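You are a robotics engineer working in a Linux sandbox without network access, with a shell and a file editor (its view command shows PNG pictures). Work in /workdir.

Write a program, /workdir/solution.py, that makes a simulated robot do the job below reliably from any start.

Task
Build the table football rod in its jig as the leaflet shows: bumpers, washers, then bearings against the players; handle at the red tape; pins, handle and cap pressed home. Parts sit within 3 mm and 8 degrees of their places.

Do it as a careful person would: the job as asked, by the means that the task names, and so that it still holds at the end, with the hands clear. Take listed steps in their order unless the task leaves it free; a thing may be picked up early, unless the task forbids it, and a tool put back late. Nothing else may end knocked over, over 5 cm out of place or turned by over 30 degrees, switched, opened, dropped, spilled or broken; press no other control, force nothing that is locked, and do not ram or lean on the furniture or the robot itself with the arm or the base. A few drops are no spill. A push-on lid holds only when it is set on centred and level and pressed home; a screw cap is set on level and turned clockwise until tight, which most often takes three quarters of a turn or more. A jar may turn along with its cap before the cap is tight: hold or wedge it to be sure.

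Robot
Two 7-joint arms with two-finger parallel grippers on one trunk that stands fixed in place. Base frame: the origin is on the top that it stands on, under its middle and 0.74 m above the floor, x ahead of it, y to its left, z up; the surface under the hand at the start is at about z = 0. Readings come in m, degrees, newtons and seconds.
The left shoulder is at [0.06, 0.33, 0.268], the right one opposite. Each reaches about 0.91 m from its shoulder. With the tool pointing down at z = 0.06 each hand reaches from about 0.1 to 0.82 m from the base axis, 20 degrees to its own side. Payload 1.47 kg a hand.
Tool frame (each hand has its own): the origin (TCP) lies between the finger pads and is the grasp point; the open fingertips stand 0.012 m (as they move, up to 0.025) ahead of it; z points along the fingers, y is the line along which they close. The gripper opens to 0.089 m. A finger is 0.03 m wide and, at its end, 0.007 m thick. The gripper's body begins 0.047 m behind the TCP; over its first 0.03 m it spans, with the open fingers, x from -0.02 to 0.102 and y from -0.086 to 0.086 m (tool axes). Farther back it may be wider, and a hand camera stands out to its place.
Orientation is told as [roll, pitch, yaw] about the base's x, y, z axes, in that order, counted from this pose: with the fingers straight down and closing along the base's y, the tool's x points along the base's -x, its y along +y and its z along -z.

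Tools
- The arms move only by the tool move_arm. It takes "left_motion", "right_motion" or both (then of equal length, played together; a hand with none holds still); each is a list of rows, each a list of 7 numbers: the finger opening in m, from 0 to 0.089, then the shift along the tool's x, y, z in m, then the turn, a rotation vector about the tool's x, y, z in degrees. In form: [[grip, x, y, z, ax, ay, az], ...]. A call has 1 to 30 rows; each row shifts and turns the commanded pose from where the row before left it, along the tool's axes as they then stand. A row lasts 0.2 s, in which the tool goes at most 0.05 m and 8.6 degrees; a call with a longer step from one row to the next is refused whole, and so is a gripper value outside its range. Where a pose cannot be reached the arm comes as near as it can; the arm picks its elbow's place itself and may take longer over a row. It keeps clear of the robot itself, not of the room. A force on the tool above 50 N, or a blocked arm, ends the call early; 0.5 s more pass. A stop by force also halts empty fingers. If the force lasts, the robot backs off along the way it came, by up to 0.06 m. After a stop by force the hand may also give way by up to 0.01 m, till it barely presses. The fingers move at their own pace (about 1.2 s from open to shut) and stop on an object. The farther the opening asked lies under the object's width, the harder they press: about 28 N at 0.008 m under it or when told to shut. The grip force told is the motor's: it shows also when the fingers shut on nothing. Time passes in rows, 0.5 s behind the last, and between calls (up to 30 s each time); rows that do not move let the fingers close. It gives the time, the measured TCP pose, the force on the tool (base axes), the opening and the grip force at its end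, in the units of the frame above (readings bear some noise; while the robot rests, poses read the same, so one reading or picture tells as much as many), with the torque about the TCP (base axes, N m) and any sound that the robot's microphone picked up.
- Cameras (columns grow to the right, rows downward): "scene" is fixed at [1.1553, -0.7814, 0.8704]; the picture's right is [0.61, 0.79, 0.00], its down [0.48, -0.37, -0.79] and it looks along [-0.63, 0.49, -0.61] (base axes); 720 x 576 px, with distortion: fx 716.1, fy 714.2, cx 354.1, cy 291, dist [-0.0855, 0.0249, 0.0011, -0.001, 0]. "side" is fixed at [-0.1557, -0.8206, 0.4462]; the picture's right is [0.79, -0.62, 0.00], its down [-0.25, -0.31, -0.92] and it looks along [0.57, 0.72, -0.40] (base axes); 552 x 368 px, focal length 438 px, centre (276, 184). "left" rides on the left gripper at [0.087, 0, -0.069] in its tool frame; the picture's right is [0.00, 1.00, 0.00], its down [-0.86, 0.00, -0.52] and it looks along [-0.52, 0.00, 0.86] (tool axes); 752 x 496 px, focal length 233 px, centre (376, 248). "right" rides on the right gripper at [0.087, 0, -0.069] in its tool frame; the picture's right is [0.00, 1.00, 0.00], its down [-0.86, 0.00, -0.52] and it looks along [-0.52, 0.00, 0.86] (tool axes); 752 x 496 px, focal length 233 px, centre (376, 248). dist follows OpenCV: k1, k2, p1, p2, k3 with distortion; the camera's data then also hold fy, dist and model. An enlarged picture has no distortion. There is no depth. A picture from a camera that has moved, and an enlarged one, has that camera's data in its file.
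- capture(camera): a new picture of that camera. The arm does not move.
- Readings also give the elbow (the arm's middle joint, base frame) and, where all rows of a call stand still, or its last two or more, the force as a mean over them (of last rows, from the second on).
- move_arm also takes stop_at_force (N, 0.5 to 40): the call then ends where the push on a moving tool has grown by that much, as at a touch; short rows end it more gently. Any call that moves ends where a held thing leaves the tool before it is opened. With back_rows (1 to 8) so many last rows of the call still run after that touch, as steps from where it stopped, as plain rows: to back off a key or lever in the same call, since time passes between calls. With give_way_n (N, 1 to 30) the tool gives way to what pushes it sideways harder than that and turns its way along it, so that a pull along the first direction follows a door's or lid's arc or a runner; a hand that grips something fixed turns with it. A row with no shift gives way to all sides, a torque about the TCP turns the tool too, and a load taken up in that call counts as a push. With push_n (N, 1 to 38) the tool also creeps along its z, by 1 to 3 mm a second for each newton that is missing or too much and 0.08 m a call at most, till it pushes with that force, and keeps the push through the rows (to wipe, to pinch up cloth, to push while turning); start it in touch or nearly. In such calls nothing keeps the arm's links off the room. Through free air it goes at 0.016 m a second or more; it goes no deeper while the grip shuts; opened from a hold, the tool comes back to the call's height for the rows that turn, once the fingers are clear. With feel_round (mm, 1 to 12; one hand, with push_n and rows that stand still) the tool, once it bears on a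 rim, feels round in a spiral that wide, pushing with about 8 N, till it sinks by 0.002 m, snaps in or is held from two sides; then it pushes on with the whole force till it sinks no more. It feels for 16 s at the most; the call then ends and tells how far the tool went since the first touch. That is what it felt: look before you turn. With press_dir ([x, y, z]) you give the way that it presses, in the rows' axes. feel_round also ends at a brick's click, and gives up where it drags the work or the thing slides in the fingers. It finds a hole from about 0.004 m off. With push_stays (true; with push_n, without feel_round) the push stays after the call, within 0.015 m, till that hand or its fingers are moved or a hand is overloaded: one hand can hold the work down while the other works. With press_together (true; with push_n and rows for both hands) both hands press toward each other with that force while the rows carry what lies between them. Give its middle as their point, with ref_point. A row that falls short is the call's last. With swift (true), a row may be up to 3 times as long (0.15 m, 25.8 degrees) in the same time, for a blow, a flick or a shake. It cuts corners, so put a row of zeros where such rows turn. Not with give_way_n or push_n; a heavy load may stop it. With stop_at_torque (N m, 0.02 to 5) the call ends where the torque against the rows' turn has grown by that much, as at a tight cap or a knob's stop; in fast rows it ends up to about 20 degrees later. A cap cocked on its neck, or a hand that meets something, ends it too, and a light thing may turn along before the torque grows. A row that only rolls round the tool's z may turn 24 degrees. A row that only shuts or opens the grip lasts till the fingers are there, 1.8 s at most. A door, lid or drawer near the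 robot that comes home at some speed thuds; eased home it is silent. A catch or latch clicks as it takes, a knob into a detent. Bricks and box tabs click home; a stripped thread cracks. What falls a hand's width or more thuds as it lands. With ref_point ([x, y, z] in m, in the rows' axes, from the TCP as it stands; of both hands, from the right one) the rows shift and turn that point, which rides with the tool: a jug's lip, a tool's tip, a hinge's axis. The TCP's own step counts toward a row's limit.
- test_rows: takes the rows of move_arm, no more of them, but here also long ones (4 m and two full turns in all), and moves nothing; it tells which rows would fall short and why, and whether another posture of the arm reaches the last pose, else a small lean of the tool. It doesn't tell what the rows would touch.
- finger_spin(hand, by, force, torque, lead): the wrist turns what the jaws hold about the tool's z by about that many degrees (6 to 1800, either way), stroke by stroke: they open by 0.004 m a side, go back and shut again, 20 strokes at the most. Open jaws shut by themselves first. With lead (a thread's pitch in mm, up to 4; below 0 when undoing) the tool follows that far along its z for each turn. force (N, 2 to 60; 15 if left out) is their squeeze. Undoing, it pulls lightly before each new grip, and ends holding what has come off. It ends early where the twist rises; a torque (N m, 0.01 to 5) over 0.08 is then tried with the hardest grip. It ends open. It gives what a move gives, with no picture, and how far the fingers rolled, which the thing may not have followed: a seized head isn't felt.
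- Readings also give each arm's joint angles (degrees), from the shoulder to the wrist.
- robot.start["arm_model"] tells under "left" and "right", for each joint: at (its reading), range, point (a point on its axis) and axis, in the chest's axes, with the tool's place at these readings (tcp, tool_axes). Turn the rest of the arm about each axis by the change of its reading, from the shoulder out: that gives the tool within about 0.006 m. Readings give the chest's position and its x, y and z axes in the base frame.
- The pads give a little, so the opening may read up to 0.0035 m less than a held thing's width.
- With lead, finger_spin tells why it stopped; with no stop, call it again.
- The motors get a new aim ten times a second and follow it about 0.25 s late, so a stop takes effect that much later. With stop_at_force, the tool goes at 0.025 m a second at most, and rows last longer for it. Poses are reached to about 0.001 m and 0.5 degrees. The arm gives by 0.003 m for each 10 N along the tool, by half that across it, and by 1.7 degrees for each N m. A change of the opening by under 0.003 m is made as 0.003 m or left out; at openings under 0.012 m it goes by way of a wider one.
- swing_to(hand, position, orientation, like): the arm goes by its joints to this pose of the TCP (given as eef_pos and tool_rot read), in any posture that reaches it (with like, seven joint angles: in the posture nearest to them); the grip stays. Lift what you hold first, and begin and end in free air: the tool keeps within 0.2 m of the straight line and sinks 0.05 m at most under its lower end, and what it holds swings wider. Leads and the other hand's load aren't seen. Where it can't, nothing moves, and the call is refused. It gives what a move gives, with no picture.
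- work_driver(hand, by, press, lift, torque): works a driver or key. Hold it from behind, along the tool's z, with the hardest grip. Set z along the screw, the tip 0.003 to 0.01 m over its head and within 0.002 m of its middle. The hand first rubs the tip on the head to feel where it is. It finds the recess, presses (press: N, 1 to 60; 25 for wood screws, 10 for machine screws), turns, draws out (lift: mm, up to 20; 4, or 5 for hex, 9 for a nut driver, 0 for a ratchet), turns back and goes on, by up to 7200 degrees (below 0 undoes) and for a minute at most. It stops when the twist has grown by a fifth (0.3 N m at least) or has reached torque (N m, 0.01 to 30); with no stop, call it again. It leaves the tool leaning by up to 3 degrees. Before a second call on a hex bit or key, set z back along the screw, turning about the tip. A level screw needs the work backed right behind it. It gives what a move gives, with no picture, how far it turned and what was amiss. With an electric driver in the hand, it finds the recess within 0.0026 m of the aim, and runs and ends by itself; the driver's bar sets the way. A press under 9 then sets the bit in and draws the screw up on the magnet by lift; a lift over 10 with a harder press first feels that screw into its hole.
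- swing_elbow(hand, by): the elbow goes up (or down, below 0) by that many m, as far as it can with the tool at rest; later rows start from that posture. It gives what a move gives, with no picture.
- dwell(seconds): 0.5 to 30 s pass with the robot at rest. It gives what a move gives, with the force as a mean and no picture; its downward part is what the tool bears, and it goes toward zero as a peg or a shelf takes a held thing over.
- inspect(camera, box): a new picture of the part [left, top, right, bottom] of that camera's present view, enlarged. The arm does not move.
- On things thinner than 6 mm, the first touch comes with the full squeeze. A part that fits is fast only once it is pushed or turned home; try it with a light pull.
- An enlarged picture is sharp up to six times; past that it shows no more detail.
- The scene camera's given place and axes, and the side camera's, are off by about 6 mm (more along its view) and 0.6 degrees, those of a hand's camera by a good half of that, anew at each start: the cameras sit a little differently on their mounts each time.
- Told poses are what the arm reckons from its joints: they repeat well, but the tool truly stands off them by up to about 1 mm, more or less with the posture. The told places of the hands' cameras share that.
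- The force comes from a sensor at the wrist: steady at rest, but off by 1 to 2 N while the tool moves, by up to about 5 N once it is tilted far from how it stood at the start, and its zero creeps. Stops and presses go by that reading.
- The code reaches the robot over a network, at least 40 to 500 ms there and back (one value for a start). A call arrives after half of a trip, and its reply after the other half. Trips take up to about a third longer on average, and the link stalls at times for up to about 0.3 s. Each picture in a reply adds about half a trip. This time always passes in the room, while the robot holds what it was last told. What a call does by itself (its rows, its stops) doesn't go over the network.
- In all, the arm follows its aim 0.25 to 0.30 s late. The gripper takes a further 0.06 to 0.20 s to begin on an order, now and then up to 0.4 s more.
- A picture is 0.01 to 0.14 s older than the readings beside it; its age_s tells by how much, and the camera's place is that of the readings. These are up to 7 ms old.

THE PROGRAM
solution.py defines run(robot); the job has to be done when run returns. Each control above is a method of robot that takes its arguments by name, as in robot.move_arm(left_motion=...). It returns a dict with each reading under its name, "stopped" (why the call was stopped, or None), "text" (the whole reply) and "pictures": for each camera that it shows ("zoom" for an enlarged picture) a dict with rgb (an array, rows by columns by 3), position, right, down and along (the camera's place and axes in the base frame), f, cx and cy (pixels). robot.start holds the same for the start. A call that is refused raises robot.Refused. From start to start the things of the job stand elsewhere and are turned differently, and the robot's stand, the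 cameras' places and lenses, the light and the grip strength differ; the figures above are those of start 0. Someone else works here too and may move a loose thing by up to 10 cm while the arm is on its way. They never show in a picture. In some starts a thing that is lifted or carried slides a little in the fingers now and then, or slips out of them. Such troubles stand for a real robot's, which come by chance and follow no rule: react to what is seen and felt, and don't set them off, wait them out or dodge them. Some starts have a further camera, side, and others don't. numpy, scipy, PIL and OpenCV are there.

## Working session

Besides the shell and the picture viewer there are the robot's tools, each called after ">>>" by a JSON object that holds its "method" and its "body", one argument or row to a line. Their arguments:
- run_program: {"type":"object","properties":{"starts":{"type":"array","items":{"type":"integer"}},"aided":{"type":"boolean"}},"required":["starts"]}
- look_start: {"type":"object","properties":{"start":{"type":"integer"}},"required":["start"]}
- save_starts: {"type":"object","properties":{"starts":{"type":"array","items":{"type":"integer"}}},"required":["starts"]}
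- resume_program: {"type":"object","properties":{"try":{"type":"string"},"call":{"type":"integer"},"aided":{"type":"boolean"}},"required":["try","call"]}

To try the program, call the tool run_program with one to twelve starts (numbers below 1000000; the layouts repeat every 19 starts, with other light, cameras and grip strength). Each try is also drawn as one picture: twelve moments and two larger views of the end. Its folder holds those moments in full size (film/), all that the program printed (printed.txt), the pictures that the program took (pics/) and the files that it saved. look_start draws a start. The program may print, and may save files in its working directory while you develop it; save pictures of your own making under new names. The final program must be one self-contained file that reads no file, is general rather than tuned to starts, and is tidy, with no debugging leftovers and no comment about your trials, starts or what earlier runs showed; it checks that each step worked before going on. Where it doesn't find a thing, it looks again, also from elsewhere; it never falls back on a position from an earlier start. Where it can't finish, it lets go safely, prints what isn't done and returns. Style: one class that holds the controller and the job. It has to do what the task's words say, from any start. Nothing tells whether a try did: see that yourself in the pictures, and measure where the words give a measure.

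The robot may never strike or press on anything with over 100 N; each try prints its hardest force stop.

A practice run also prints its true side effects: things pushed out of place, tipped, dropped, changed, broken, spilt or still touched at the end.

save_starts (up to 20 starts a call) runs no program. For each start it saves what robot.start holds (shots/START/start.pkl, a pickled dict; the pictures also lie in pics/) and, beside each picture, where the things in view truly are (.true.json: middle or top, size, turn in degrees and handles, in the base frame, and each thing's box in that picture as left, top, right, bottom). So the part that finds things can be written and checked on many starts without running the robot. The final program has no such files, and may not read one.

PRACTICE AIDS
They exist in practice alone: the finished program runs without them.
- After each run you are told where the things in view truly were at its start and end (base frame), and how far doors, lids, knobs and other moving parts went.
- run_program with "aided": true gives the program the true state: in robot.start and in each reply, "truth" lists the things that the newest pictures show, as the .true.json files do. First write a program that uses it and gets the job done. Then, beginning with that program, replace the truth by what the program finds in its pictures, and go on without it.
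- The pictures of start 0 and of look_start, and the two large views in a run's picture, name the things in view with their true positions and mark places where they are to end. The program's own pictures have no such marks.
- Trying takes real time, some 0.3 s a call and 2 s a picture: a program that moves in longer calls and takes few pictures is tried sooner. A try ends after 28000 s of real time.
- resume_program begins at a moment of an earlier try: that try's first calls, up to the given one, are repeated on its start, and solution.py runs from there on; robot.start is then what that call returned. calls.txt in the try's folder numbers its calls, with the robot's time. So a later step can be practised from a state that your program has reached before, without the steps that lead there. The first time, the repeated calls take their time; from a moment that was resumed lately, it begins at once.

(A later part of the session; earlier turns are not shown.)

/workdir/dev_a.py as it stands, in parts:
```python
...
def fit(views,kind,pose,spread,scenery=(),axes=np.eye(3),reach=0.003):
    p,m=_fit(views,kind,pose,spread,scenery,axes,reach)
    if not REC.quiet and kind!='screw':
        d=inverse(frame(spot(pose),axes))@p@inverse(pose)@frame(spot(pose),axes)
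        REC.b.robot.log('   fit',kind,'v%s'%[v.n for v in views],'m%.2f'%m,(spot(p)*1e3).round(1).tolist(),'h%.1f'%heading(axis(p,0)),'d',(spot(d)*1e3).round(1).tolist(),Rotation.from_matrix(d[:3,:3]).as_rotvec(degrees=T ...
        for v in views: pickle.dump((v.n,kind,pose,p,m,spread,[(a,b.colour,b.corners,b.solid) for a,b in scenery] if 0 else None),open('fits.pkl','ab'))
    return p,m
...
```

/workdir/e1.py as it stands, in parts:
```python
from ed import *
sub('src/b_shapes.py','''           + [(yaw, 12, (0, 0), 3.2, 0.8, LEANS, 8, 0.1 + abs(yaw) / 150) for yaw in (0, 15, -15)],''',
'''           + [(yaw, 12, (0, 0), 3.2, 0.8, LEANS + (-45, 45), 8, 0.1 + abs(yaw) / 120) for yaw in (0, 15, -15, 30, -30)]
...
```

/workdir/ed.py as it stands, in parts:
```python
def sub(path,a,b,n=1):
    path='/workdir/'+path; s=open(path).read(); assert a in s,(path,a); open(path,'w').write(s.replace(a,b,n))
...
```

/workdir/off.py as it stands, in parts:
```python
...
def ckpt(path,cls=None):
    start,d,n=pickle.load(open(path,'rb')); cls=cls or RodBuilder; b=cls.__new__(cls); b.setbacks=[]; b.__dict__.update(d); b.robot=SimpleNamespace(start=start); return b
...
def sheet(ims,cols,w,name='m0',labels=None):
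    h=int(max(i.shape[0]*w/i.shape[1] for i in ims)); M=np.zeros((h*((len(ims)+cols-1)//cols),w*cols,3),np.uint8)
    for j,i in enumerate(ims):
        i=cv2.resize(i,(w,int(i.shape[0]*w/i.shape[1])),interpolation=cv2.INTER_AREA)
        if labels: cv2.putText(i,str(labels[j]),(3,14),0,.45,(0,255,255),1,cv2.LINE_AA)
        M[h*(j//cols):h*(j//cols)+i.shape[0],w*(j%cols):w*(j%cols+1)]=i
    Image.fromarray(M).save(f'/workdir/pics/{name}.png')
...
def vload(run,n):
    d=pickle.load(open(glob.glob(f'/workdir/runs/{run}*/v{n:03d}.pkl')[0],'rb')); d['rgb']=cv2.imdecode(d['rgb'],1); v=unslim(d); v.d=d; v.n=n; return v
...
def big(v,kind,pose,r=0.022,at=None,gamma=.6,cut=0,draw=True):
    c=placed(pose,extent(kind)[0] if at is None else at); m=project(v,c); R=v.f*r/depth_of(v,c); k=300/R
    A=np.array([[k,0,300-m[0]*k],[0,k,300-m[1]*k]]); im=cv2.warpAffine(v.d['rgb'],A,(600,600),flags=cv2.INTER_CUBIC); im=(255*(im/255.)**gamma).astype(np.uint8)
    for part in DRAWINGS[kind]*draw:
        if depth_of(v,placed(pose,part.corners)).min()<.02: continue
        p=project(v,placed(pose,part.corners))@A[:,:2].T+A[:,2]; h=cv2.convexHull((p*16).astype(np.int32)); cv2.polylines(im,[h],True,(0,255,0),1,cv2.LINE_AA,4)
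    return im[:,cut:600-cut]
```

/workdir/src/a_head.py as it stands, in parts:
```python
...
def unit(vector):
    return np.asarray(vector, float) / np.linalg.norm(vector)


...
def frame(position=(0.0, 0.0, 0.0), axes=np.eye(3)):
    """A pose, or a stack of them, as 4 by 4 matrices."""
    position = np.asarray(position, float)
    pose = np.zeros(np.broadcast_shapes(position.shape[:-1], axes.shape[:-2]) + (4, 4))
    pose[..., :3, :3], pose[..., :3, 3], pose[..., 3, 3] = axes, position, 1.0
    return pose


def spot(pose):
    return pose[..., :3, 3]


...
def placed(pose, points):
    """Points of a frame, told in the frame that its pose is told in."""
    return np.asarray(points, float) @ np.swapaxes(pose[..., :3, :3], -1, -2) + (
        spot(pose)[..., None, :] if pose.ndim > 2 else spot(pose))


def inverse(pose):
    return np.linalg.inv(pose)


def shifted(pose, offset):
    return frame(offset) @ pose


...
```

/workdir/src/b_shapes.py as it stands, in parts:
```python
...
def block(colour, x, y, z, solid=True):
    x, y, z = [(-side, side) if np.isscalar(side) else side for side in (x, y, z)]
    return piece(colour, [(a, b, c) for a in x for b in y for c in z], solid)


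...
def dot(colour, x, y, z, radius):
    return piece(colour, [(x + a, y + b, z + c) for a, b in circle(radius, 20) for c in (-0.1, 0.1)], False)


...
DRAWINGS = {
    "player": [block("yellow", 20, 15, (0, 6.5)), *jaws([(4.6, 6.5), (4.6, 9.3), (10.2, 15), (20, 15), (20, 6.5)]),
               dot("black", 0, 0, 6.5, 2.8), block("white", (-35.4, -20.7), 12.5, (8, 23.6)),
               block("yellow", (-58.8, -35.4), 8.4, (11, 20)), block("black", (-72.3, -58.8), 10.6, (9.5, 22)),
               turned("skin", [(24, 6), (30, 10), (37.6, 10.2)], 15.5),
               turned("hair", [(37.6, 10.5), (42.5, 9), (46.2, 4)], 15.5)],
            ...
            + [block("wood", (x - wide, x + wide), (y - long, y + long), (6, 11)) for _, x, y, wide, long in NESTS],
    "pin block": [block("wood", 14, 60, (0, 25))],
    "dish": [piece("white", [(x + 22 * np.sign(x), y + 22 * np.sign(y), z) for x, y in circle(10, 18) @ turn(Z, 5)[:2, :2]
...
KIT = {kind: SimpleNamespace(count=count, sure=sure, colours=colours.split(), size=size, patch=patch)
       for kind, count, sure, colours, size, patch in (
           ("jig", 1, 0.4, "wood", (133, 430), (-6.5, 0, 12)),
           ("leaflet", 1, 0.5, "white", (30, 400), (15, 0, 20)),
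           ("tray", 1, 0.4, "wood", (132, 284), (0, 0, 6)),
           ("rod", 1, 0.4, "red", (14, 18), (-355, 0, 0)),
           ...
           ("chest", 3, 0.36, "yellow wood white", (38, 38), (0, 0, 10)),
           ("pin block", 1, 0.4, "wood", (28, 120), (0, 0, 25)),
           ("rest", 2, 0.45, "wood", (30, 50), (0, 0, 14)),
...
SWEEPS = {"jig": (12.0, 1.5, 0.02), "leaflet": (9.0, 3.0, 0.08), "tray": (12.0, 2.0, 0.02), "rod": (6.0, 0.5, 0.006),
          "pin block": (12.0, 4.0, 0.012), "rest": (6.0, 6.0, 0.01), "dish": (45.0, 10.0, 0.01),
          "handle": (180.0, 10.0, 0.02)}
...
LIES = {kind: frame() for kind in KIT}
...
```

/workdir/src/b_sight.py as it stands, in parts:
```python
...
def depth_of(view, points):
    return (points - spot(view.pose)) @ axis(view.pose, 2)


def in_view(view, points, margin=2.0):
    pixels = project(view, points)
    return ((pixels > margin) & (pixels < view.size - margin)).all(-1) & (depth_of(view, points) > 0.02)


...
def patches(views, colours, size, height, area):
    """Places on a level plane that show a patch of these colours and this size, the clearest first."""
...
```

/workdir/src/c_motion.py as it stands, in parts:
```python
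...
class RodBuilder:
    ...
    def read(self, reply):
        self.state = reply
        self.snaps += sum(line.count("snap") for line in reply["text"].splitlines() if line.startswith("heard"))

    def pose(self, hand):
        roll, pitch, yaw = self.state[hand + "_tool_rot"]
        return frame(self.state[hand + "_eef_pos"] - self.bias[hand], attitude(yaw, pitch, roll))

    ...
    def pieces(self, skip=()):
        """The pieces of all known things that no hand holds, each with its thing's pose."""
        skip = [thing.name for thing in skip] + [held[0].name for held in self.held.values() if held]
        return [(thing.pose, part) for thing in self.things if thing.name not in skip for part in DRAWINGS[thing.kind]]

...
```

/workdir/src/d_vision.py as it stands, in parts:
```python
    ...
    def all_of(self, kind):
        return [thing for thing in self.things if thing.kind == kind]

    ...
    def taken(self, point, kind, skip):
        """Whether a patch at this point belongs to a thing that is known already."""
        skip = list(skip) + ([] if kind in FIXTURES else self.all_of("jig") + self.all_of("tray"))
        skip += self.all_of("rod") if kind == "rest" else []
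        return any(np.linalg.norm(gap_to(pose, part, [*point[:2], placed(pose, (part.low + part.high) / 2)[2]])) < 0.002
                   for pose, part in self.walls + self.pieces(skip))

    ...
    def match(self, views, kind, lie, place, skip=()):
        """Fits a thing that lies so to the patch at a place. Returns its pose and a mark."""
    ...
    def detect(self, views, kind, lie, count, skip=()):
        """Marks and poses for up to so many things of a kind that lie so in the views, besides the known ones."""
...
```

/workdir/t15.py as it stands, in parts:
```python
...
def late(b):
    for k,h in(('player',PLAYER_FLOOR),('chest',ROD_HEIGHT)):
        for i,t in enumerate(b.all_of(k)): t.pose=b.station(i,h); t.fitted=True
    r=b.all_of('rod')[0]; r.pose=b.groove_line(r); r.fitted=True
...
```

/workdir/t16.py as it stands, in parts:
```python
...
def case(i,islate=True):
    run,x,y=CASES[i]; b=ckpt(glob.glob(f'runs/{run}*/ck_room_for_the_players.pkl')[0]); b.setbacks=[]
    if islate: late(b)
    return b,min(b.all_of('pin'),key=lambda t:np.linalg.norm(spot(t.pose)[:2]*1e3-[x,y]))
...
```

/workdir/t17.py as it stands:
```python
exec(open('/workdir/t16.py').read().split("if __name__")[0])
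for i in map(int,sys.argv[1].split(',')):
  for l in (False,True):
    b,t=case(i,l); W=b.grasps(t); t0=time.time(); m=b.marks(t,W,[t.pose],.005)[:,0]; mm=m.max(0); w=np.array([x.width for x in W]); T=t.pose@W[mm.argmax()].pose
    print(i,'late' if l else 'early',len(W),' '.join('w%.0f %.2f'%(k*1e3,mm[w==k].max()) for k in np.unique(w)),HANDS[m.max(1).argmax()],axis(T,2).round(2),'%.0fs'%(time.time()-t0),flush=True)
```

```bash
cd /workdir; ls runs | tail -60 | tr '\n' ' '; cat t15.py
```

```text
015_start0 016_start0 017_start0 018_start0 019_start1 019_start105 019_start106 019_start111 019_start16 019_start6 020_start0 021_start0 022_start0 023_start0 024_start0 025_start0 026_start0 027_start0 028_start0 029_start0 030_start0 031_start0 032_start0 033_start0 034_start0 035_start0 036_start0 037_start0 038_start0 039_start0 040_start0 041_start0 042_start0 043_start0 044_start0 045_start0 046_start0 047_start0 048_start0 049_start0 050_start201 050_start202 050_start204 050_start213 051_start204 052_start204 052_start211 052_start213 052_start215 053_start218 053_start219 053_start230 053_start234 054_start229 054_start232 054_start233 054_start237 054_start238 054_start249 055_start229 exec(open('/workdir/off.py').read())
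def late(b):
    for k,h in(('player',PLAYER_FLOOR),('chest',ROD_HEIGHT)):
        for i,t in enumerate(b.all_of(k)): t.pose=b.station(i,h); t.fitted=True
    r=b.all_of('rod')[0]; r.pose=b.groove_line(r); r.fitted=True
for run in sys.argv[1:]:
    b=ckpt(glob.glob(f'runs/{run}*/ck_room_for_the_players.pkl')[0]); b.setbacks=[]
    now={t.name:b.marks(t,b.grasps(t),[t.pose],.005).max() for t in b.all_of('pin')}
    late(b); b.find_again=lambda t:None
    def shove(t,p): print('   shove',p.hand,p.opening,(p.push*1e3).round(),'%.2f'%p.mark,axis(p.tool,2).round(2),heading(axis(p.tool,1)).round()); t.pose=shifted(t.pose,p.push)
    b.shove=shove
    for t in b.all_of('pin'):
        t0=time.time(); p=b.plan(t,*b.goals('pin',1)); print(run,(spot(t.pose)[:2]*1e3).round(),heading(axis(t.pose,0)).round(),'now %.2f later %.2f'%(now[t.name],p.mark),'%.0fs'%(time.time()-t0),flush=True)
        if p.mark<.25:
            t0=time.time(); r=b.free(t); print('   free',r,'%.2f'%b.plan(t,*b.goals('pin',1)).mark,'%.0fs'%(time.time()-t0),flush=True)
```

```bash
cd /workdir && python t16.py && ls start0/pics
```

```text
000_left.json
000_left.png
000_right.json
000_right.png
000_scene.json
000_scene.png
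000_side.json
000_side.png
```

View /workdir/pics/m0.png

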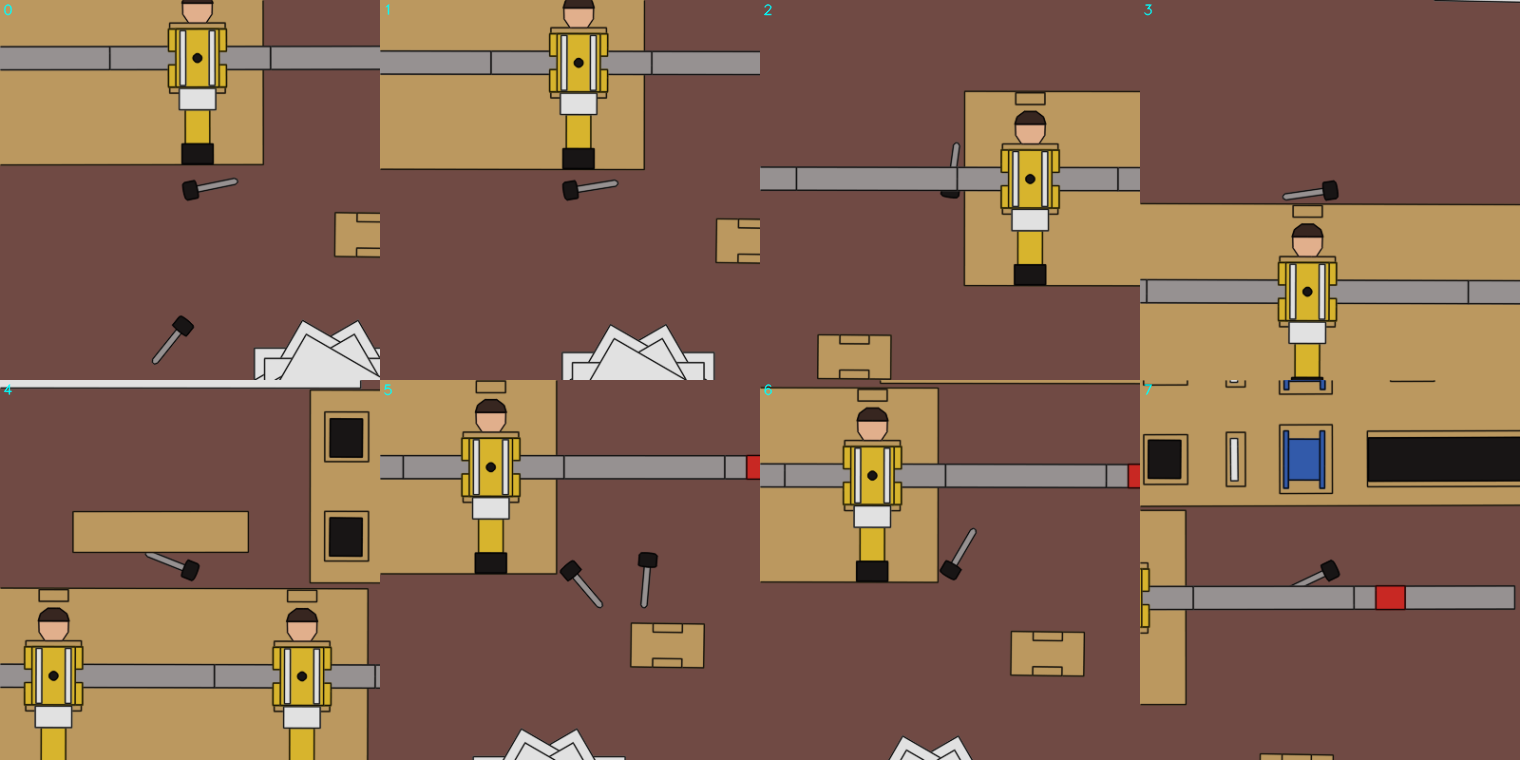

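View /workdir/start0/pics/000_scene.png

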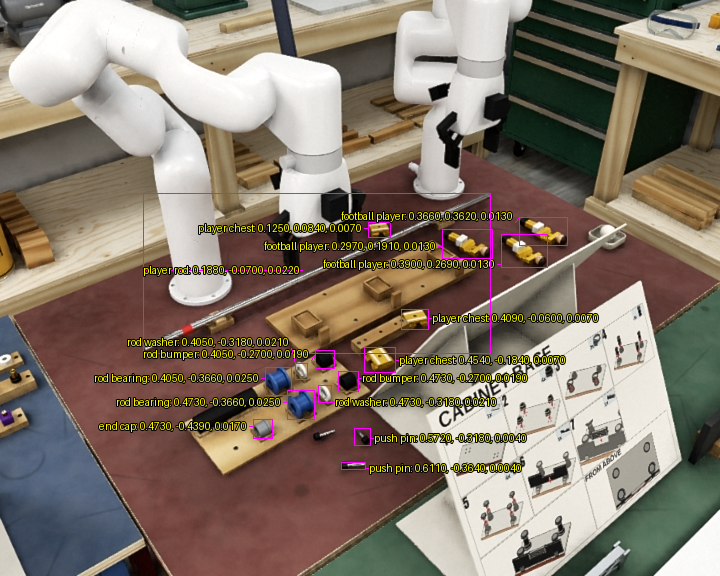

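```bash
cd /workdir && grep -h "DETECT pin block" runs/05[0-4]*/log.txt | cut -c1-100; cat vw.py; cat t7.py; grep -n "pic \|FOUND\|DETECT" runs/053_start234/log.txt | sed -n 1,60p | cut -c1-110 | tr '\n' ';'
```

```text
  DETECT pin block [([410, -147, 0], 0)]
  DETECT pin block [([411, -149, 0], 0)]
  DETECT pin block [([411, -247, 0], 0)]
  DETECT pin block [([409, -43, 0], 0)]
  DETECT pin block [([410, -247, 0], 0, 0.44)]
  DETECT pin block [([410, -193, 0], 0, 0.48)]
  DETECT pin block [([410, -43, 0], 0, 0.45)]
  DETECT pin block [([411, -93, 0], 1, 0.33)]
  DETECT pin block [([409, -150, 0], 1, 0.4)]
  DETECT pin block [([410, -193, 0], 0, 0.49)]
  DETECT pin block [([410, -196, 0], 0, 0.5)]
  DETECT pin block [([409, -93, 0], 0, 0.38)]
  DETECT pin block [([410, -146, 0], 0, 0.42)]
  DETECT pin block [([409, -43, 0], 0, 0.41)]
  DETECT pin block [([410, -196, 0], 0, 0.5)]
  DETECT pin block [([126, -732, 0], 0, 0.36)]
  DETECT pin block [([410, -194, 0], 0, 0.47)]
  DETECT pin block [([411, -193, 0], 0, 0.49)]
# vw.py RUN n n n [-c cols] : views with the fitted outlines (each fit its own tile), 'r' suffix = raw
from off import *
run=sys.argv[1]; F=fits_of(run) if glob.glob(f'/workdir/runs/{run}*/fits.pkl') else []; ims=[];L=[]; cols=4; w=320
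for a in sys.argv[2:]:
    if a[0]=='c': cols=int(a[1:]); continue
    if a[0]=='w': w=int(a[1:]); continue
    n=int(a.rstrip('rl')); v=vload(run,n); fs=[f for f in F if f[0]==n]
    if a.endswith('l'): fs=fs[-1:]
    if a.endswith('r') or not fs: ims.append(v.d['rgb']); L.append(n); continue
    for f in fs: ims.append(overlay(v,[(f[1],f[3])])); L.append('%d %s %.2f'%(n,f[1],f[4]))
sheet(ims,cols,w,labels=L)
exec(open('/workdir/off.py').read())
def go(s):
    views,cal,c=data(s); b=builder(s%19); t0=time.time()
    b.table=table_top(views); out=[]
    det=b.detect
    def d2(views,kind,*a):
        r=det(views,kind,*a); out.append('%s%s %s'%(kind[:4],'!!' if len(r)<KIT[kind].count else '',','.join('%d'%(m*100) for m,_ in r))); return r
    b.detect=d2
    b.note(views,['jig']); b.calibrate(cal)
    for v in views: v.pose=shifted(v.pose@b.mount_error[v.hand],-b.bias[v.hand])
    b.note(views,KIT); print(s,' '.join(out),'%.0fs'%(time.time()-t0),[(spot(t.pose)[:2]*1e3).round().tolist() for t in b.all_of('dish')],flush=True)
    del b.detect
    return b,views
if __name__=='__main__':
    for s in [int(a) for a in sys.argv[1].split(',')] if sys.argv[1]!='all' else SETS: go(s)
6:   pic 1;8:   pic 2;10:   pic 3;12:   pic 4;18:   pic 5;20:   pic 6;22:   pic 7;24:   pic 8;25:  DETECT jig [([315, -18, 0], 0, 0.42)];33:   pic 9;37:   pic 10;41:   pic 11;45:   pic 12;49:   pic 13;53:   pic 14;63:   pic 15;67:   pic 16;71:   pic 17;75:   pic 18;79:   pic 19;83:   pic 20;84:  DETECT leaflet [([507, -20, 0], 0, 0.62)];85:  DETECT tray [([440, -337, 0], 0, 0.61)];86:  DETECT rod [([189, -19, 22], 90, 0.56)];87:  DETECT player [([320, 424, 0], 5, 0.61), ([467, 264, 0], 4, 0.49), ([444, 326, 0], 1, 0.49)];88:  DETECT chest [([440, 183, 0], -1, 0.47), ([253, 310, 0], 5, 0.4), ([295, 221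, 0], -72, 0.37)];89:  DETECT pin block [([409, -93, 0], 0, 0.38)];90:  DETECT rest [([188, -310, 0], -1, 0.56), ([189, 270, 0], 0, 0.56)];91:  DETECT dish [([426, 481, 0], -5, 0.82)];92:  DETECT bearing [([405, -315, 26], -90, 0.6), ([473, -315, 26], 90, 0.59)];93:  DETECT handle [([405, -414, 21], -90, 0.69)];94:  DETECT bumper [([405, -220, 19], -91, 0.72), ([473, -220, 19], -90, 0.71)];95:  DETECT washer [([474, -268, 20], -90, 0.78), ([405, -268, 20], -90, 0.75)];96:  DETECT cap [([473, -389, 17], 91, 0.58)];97:  DETECT pin [([548, -317, 6], 78, 0.75), ([290, -322, 6], -90, 0.71), ([382, -113, 6], 68, 0.6)];105:   pic 21;128:   pic 22;157:   pic 23;182:   pic 24;193:   pic 25;207:   pic 26;230:   pic 27;241:   pic 28;252:   pic 29;276:   pic 30;287:   pic 31;
```

```bash
cd /workdir && cat > t18.py <<'E'
from off import *
ims=[]
for run in ('053_start234','054_start237'):
    b=ckpt(glob.glob(f'runs/{run}*/ck_room_for_the_players.pkl')[0]); t=b.all_of('pin block')[0]
    if spot(t.pose)[0]<.3: t.pose=frame([.41,-.143,0])
    vs=[vload(run,n) for n in range(1,21)]
    for v in vs: v.pose=shifted(v.pose@b.mount_error[v.hand],-b.bias[v.hand])
    vs=[v for v in vs if in_view(v,spot(t.pose),30)]
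    vs.sort(key=lambda v:-v.f/depth_of(v,spot(t.pose))*unit(spot(v.pose)-spot(t.pose))[2])
    print([v.n for v in vs])
    ims+=[big(v,'pin block',t.pose,.08,gamma=.9) for v in vs[:3]]
sheet(ims,3,500)
E
python t18.py
```

```text
[17, 11, 7, 6, 3, 2]
[17, 7, 8, 6, 3, 2]
```

View /workdir/pics/m0.png

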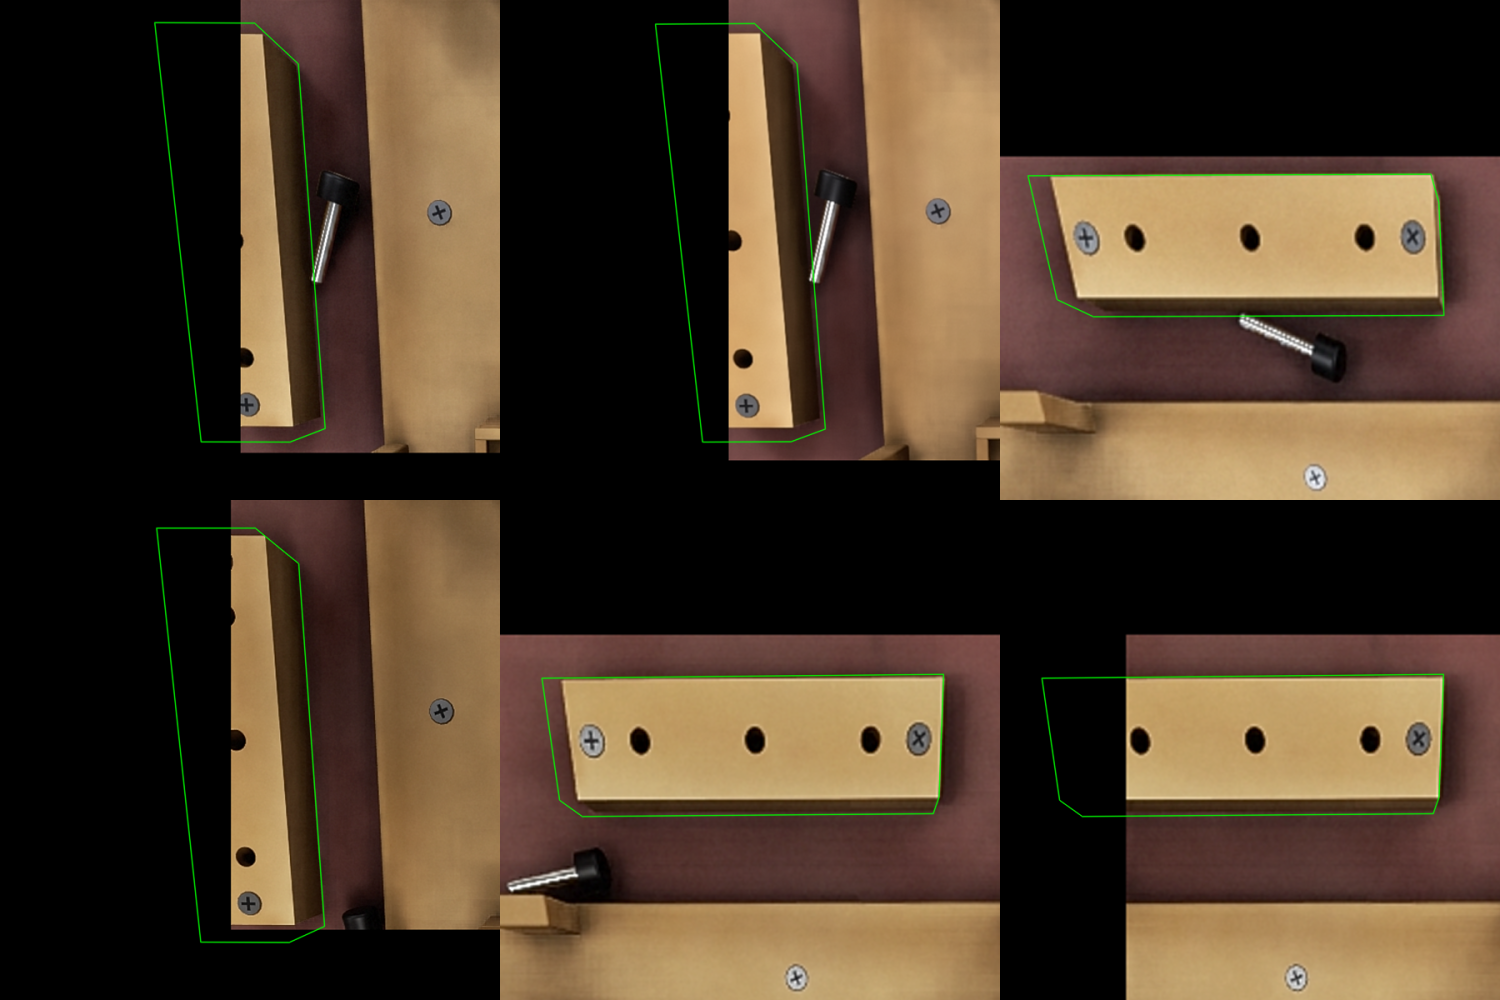

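```bash
cd /workdir && cat > t18.py <<'E'
from off import *
C=[]
for run in ('053_start234','054_start229','054_start249'):
    b=ckpt(glob.glob(f'runs/{run}*/ck_room_for_the_players.pkl')[0]); t=b.all_of('pin block')[0]
    vs=[vload(run,n) for n in range(1,21)]
    for v in vs: v.pose=shifted(v.pose@b.mount_error[v.hand],-b.bias[v.hand])
    vs=[v for v in vs if in_view(v,spot(t.pose),5)]
    C.append((b,t,vs))
def score(p):
    w,l,h,hy,hr,sy,sr=p
    DRAWINGS['pin block']=[block("wood",w,l,(0,h))]+[dot("black",0,y,h,hr) for y in(-hy,0,hy)]+[dot("screw",0,y,h,sr) for y in(-sy,sy)]
    r=[]
    for b,t,vs in C:
        q,m=fit(vs,'pin block',t.pose,(3,3,0,0,0,1),b.pieces([t]),reach=.004); r.append(m); t.q=q
    return np.mean(r)
p=np.array([15,56,25,35,3,49,4.]); s=score(p)
for st in (1,.5):
  for i in range(7):
    for d in (st,-st):
        while True:
            q=p.copy(); q[i]+=d; u=score(q)
            if u>s: p,s=q,u
            else: break
  print(p,s,flush=True)
score(p); print([(spot(t.q)*1e3).round(1) for b,t,vs in C],[(spot(inverse(b.all_of('jig')[0].pose)@t.q)*1e3).round(1) for b,t,vs in C])
E
time python t18.py
```

```text
[13. 58. 20. 36.  3. 51.  4.] 0.5232092049441912
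[14.  58.  19.5 36.   3.  51.   4. ] 0.5943449311191501
[array([410.1, -94.7,   0. ]), array([ 410.5, -144. ,    0. ]), array([ 409.9, -195.3,    0. ])] [array([100.1, -75. ,   0. ]), array([100., -75.,   0.]), array([ 99.8, -75.1,  -0. ])]
real	0m14.316s
user	0m14.158s
sys	0m0.380s
```

```bash
cd /workdir && cat ed.py && python - <<'E'
from ed import *
sub('src/b_shapes.py','''    "pin block": [block("wood", 14, 60, (0, 25))],''','''    "pin block": [block("wood", 14, 58, (0, 20))] + [dot("black", 0, y, 20, 3) for y in (-36, 0, 36)]
                 + [dot("screw", 0, y, 20, 4) for y in (-51, 51)],''')
sub('src/b_shapes.py','''("pin block", 1, 0.4, "wood", (28, 120), (0, 0, 25))''','''("pin block", 1, 0.45, "wood", (28, 116), (0, 0, 20))''')
E
cat > t18.py <<'E'
from off import *
ims=[]
for run in ('053_start234','054_start237'):
    b=ckpt(glob.glob(f'runs/{run}*/ck_room_for_the_players.pkl')[0]); t=b.all_of('rest')[0]
    vs=[vload(run,n) for n in range(1,21)]
    for v in vs: v.pose=shifted(v.pose@b.mount_error[v.hand],-b.bias[v.hand])
    vs=[v for v in vs if in_view(v,spot(t.pose),30)]
    vs.sort(key=lambda v:-v.f/depth_of(v,spot(t.pose))*unit(spot(v.pose)-spot(t.pose))[2])
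    print([v.n for v in vs])
    ims+=[big(v,'rest',t.pose,.045,gamma=.9) for v in vs[:3]]
sheet(ims,3,450)
E
python t18.py
```

```text
def sub(path,a,b,n=1):
    path='/workdir/'+path; s=open(path).read(); assert a in s,(path,a); open(path,'w').write(s.replace(a,b,n))
def between(path,a,b,new):
    path='/workdir/'+path; s=open(path).read(); i=s.index(a); j=s.index(b,i+1) if b else len(s); open(path,'w').write(s[:i]+new+s[j:])
[8, 6]
[5, 6, 7]
```

View /workdir/pics/m0.png

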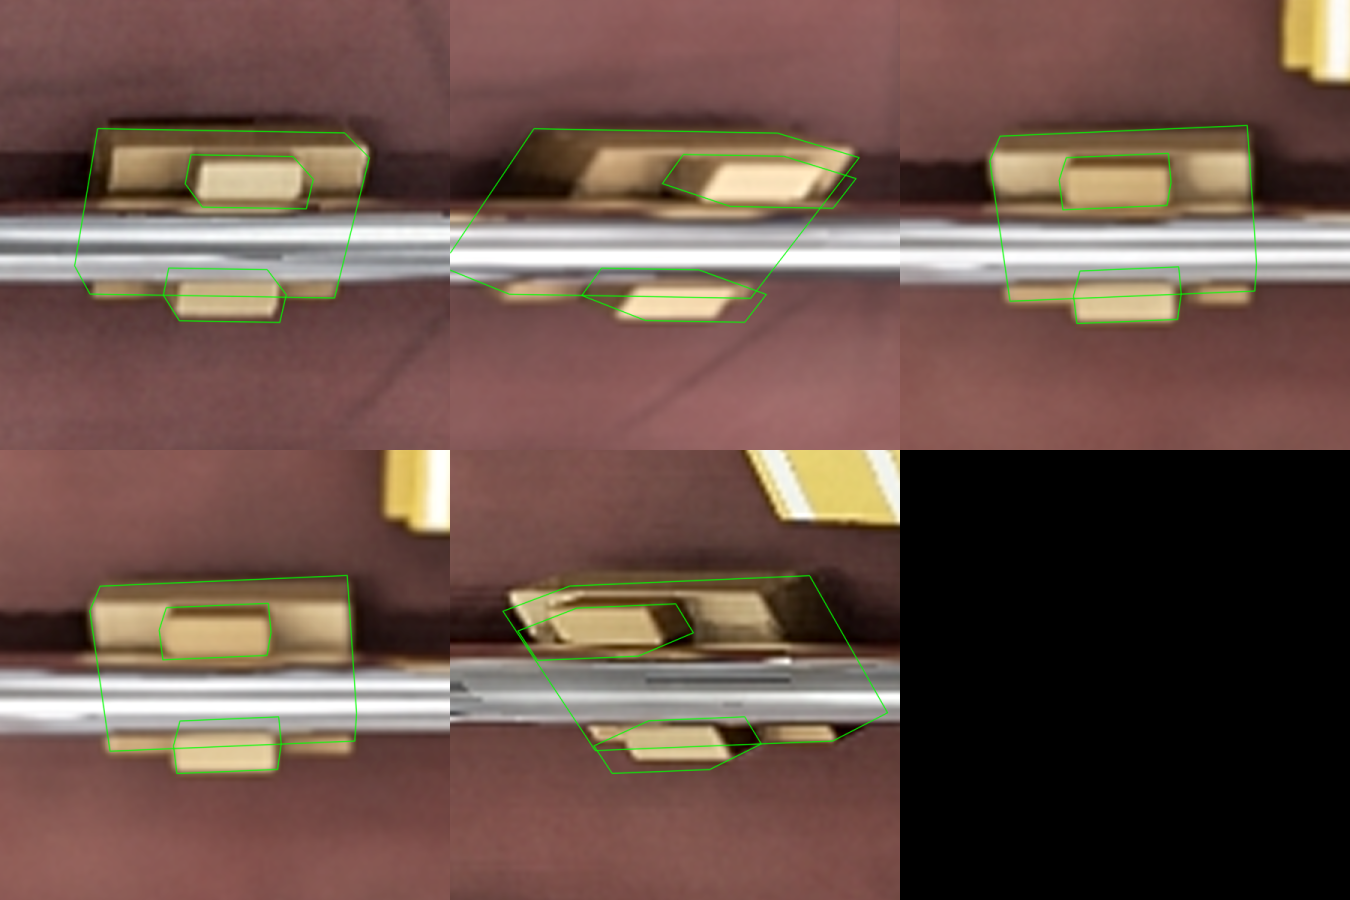

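```bash
cd /workdir && cat > t19.py <<'E'
# offline detection on the surveys of full runs: t19.py kinds RUN...
exec(open('/workdir/off.py').read())
def load(run):
    b=ckpt(glob.glob(f'/workdir/runs/{run}*/ck_*.pkl')[0] if 0 else sorted(glob.glob(f'/workdir/runs/{run}*/ck_*.pkl'),key=lambda f:__import__('os').path.getmtime(f))[0])
    vs=[vload(run,n) for n in range(1,9)]
    for v in vs: v.pose=shifted(v.pose@b.mount_error[v.hand],-b.bias[v.hand])
    return b,vs
if __name__=='__main__':
  kinds=sys.argv[1].split(',')
  for d in sorted(sum([glob.glob(f'/workdir/runs/{r}*') for r in sys.argv[2:]],[])):
    run=d.split('/')[-1]
    try: b,vs=load(run)
    except Exception as e: print(run,'-'); continue
    order=list(KIT); out=[]; allt=b.things
    for k in kinds:
        b.things=[t for t in allt if order.index(t.kind)<order.index(k)]; t0=time.time()
        r=b.detect(vs,k,LIES[k],KIT[k].count); J=inverse(b.all_of('jig')[0].pose)
        out.append('%s %s %.0fs'%(k,[(*(placed(J,spot(p))[:2]*1e3).round().astype(int).tolist(),round(m,2)) for m,p in r],time.time()-t0))
    print(run,*out,flush=True)
E
python t19.py "pin block,rest" 050 052 053 054
```

```text
050_start201 pin block [(100, -74, 0.57)] 1s rest [(-123, 291, 0.53), (-122, -289, 0.47)] 0s
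050_start202 pin block [(100, -75, 0.64)] 1s rest [(-122, 290, 0.59), (-122, -290, 0.5)] 0s
050_start204 pin block [(100, -75, 0.66)] 1s rest [(-121, 290, 0.64), (-121, -289, 0.64)] 0s
050_start213 pin block [(100, -75, 0.63)] 1s rest [(-122, -291, 0.59), (-122, 290, 0.55)] 0s
052_start204 pin block [(100, -75, 0.61)] 1s rest [(-122, -290, 0.61), (-122, 290, 0.57)] 0s
052_start211 pin block [(100, -76, 0.63)] 1s rest [(-121, 289, 0.56), (-122, -291, 0.51)] 0s
052_start213 pin block [(100, -75, 0.63)] 1s rest [(-122, -291, 0.56), (-122, 290, 0.53)] 0s
052_start215 pin block [(101, -75, 0.55)] 1s rest [(-121, -290, 0.52), (-121, 290, 0.52)] 0s
053_start218 -
053_start219 pin block [(100, -75, 0.68)] 1s rest [(-122, 290, 0.61), (-121, -290, 0.55)] 0s
053_start230 pin block [(100, -75, 0.65)] 1s rest [(-123, 291, 0.5)] 0s
053_start234 pin block [(100, -75, 0.63)] 1s rest [(-122, -290, 0.56), (-122, 290, 0.56)] 0s
054_start229 pin block [(100, -75, 0.64)] 1s rest [(-122, 290, 0.56), (-121, -289, 0.49)] 0s
054_start232 pin block [(99, -75, 0.68)] 1s rest [(-122, -290, 0.57), (-121, 290, 0.41)] 0s
054_start233 pin block [(100, -74, 0.62)] 1s rest [(-122, -289, 0.58), (-122, 290, 0.58)] 0s
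054_start237 pin block [(100, -75, 0.55)] 1s rest [(-123, 290, 0.47), (-123, -291, 0.46)] 0s
054_start238 pin block [(100, -75, 0.68)] 1s rest [(-122, -290, 0.67), (-122, 289, 0.61)] 0s
054_start249 pin block [(100, -75, 0.67)] 1s rest [(-121, 289, 0.58), (-122, -291, 0.58)] 0s
```

```bash
cd /workdir && cat > t20.py <<'E'
exec(open('/workdir/t19.py').read().split("if __name__")[0])
b,vs=load('053_start230'); order=list(KIT); k='rest'
b.things=[t for t in b.things if order.index(t.kind)<order.index(k)]
P=[p for p in patches(vs,['wood'],np.array([.03,.05]),.014,b.table)]
print([((p[:2]*1e3).round().tolist(),b.taken(p,k,())) for p in P][:40])
print(b.match(vs,k,LIES[k],np.array([.188,-.41,.014])))
p=frame([.188,-.41,0]); sheet([big(v,'rest',p,.06,gamma=.9) for v in vs if in_view(v,spot(p))],4,350)
E
python t20.py
```

```text
[([410.0, -160.0], True), ([408.0, -228.0], True), ([438.0, -546.0], True), ([354.0, 72.0], True), ([252.0, -308.0], True), ([252.0, 72.0], True), ([352.0, -310.0], True), ([438.0, -462.0], True), ([488.0, -342.0], True), ([488.0, -464.0], True), ([490.0, -516.0], True), ([498.0, -546.0], True), ([204.0, 172.0], False), ([438.0, -384.0], True), ([354.0, -254.0], True), ([354.0, 24.0], True), ([354.0, -94.0], True), ([520.0, 370.0], True), ([392.0, -344.0], True), ([438.0, -312.0], True), ([354.0, -142.0], True), ([204.0, -406.0], False), ([452.0, -236.0], True), ([252.0, -4.0], True), ([252.0, -62.0], True), ([252.0, -232.0], True), ([252.0, -174.0], True), ([382.0, -468.0], True), ([310.0, -308.0], True), ([386.0, -400.0], True), ([380.0, -542.0], True), ([382.0, -542.0], True), ([406.0, -2.0], True), ([368.0, 238.0], True), ([394.0, 234.0], True), ([312.0, 72.0], True), ([330.0, 250.0], True), ([162.0, 172.0], False), ([526.0, 406.0], True), ([310.0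, 40.0], True)]
(array([[ 1.    , -0.0032,  0.    ,  0.1868],
       [ 0.0032,  1.    ,  0.    , -0.4081],
       [ 0.    ,  0.    ,  1.    ,  0.    ],
       [ 0.    ,  0.    ,  0.    ,  1.    ]]), 0.541525628630591)
```

```bash
cd /workdir && python - <<'E'
from ed import *
sub('src/b_shapes.py','"rest": (6.0, 6.0, 0.01)','"rest": (6.0, 6.0, 0.018)')
sub('t16.py',"    if islate: late(b)","    b.all_of('pin block')[0].pose=b.all_of('jig')[0].pose@frame([.1,-.075,0])\n    if islate: late(b)")
E
python t19.py "rest" 050 052 053 054 | cut -c1-70; python t17.py 4,3
```

```text
050_start201 rest [(-123, 291, 0.53), (-122, -289, 0.48)] 1s
050_start202 rest [(-122, 290, 0.59), (-122, -290, 0.52)] 1s
050_start204 rest [(-121, -289, 0.63), (-121, 290, 0.63)] 1s
050_start213 rest [(-122, -291, 0.59), (-122, 290, 0.56)] 1s
052_start204 rest [(-122, -290, 0.61), (-122, 290, 0.57)] 1s
052_start211 rest [(-121, 289, 0.57), (-122, -291, 0.51)] 1s
052_start213 rest [(-122, -291, 0.56), (-122, 290, 0.53)] 1s
052_start215 rest [(-121, -290, 0.53), (-122, 290, 0.51)] 1s
053_start218 -
053_start219 rest [(-122, 290, 0.61), (-121, -290, 0.56)] 1s
053_start230 rest [(-123, -289, 0.55), (-123, 291, 0.5)] 1s
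053_start234 rest [(-122, -290, 0.57), (-122, 290, 0.56)] 1s
054_start229 rest [(-122, 290, 0.56), (-121, -289, 0.51)] 1s
054_start232 rest [(-122, -291, 0.58), (-122, 290, 0.56)] 1s
054_start233 rest [(-122, -289, 0.59), (-122, 290, 0.59)] 1s
054_start237 rest [(-123, -291, 0.47), (-123, 290, 0.46)] 1s
054_start238 rest [(-122, -290, 0.67), (-122, 289, 0.6)] 1s
054_start249 rest [(-122, -291, 0.58), (-121, 289, 0.58)] 1s
4 early 848 w4 -1.14 w8 0.07 w12 -0.00 left [-0.5  -0.   -0.87] 4s
4 late 848 w4 -1.14 w8 0.07 w12 -0.00 left [-0.5  -0.   -0.87] 6s
3 early 848 w4 -0.61 w8 -0.02 w12 -0.02 right [-0.63 -0.22 -0.74] 4s
3 late 848 w4 -0.61 w8 -0.02 w12 -0.02 right [-0.63 -0.22 -0.74] 5s
```

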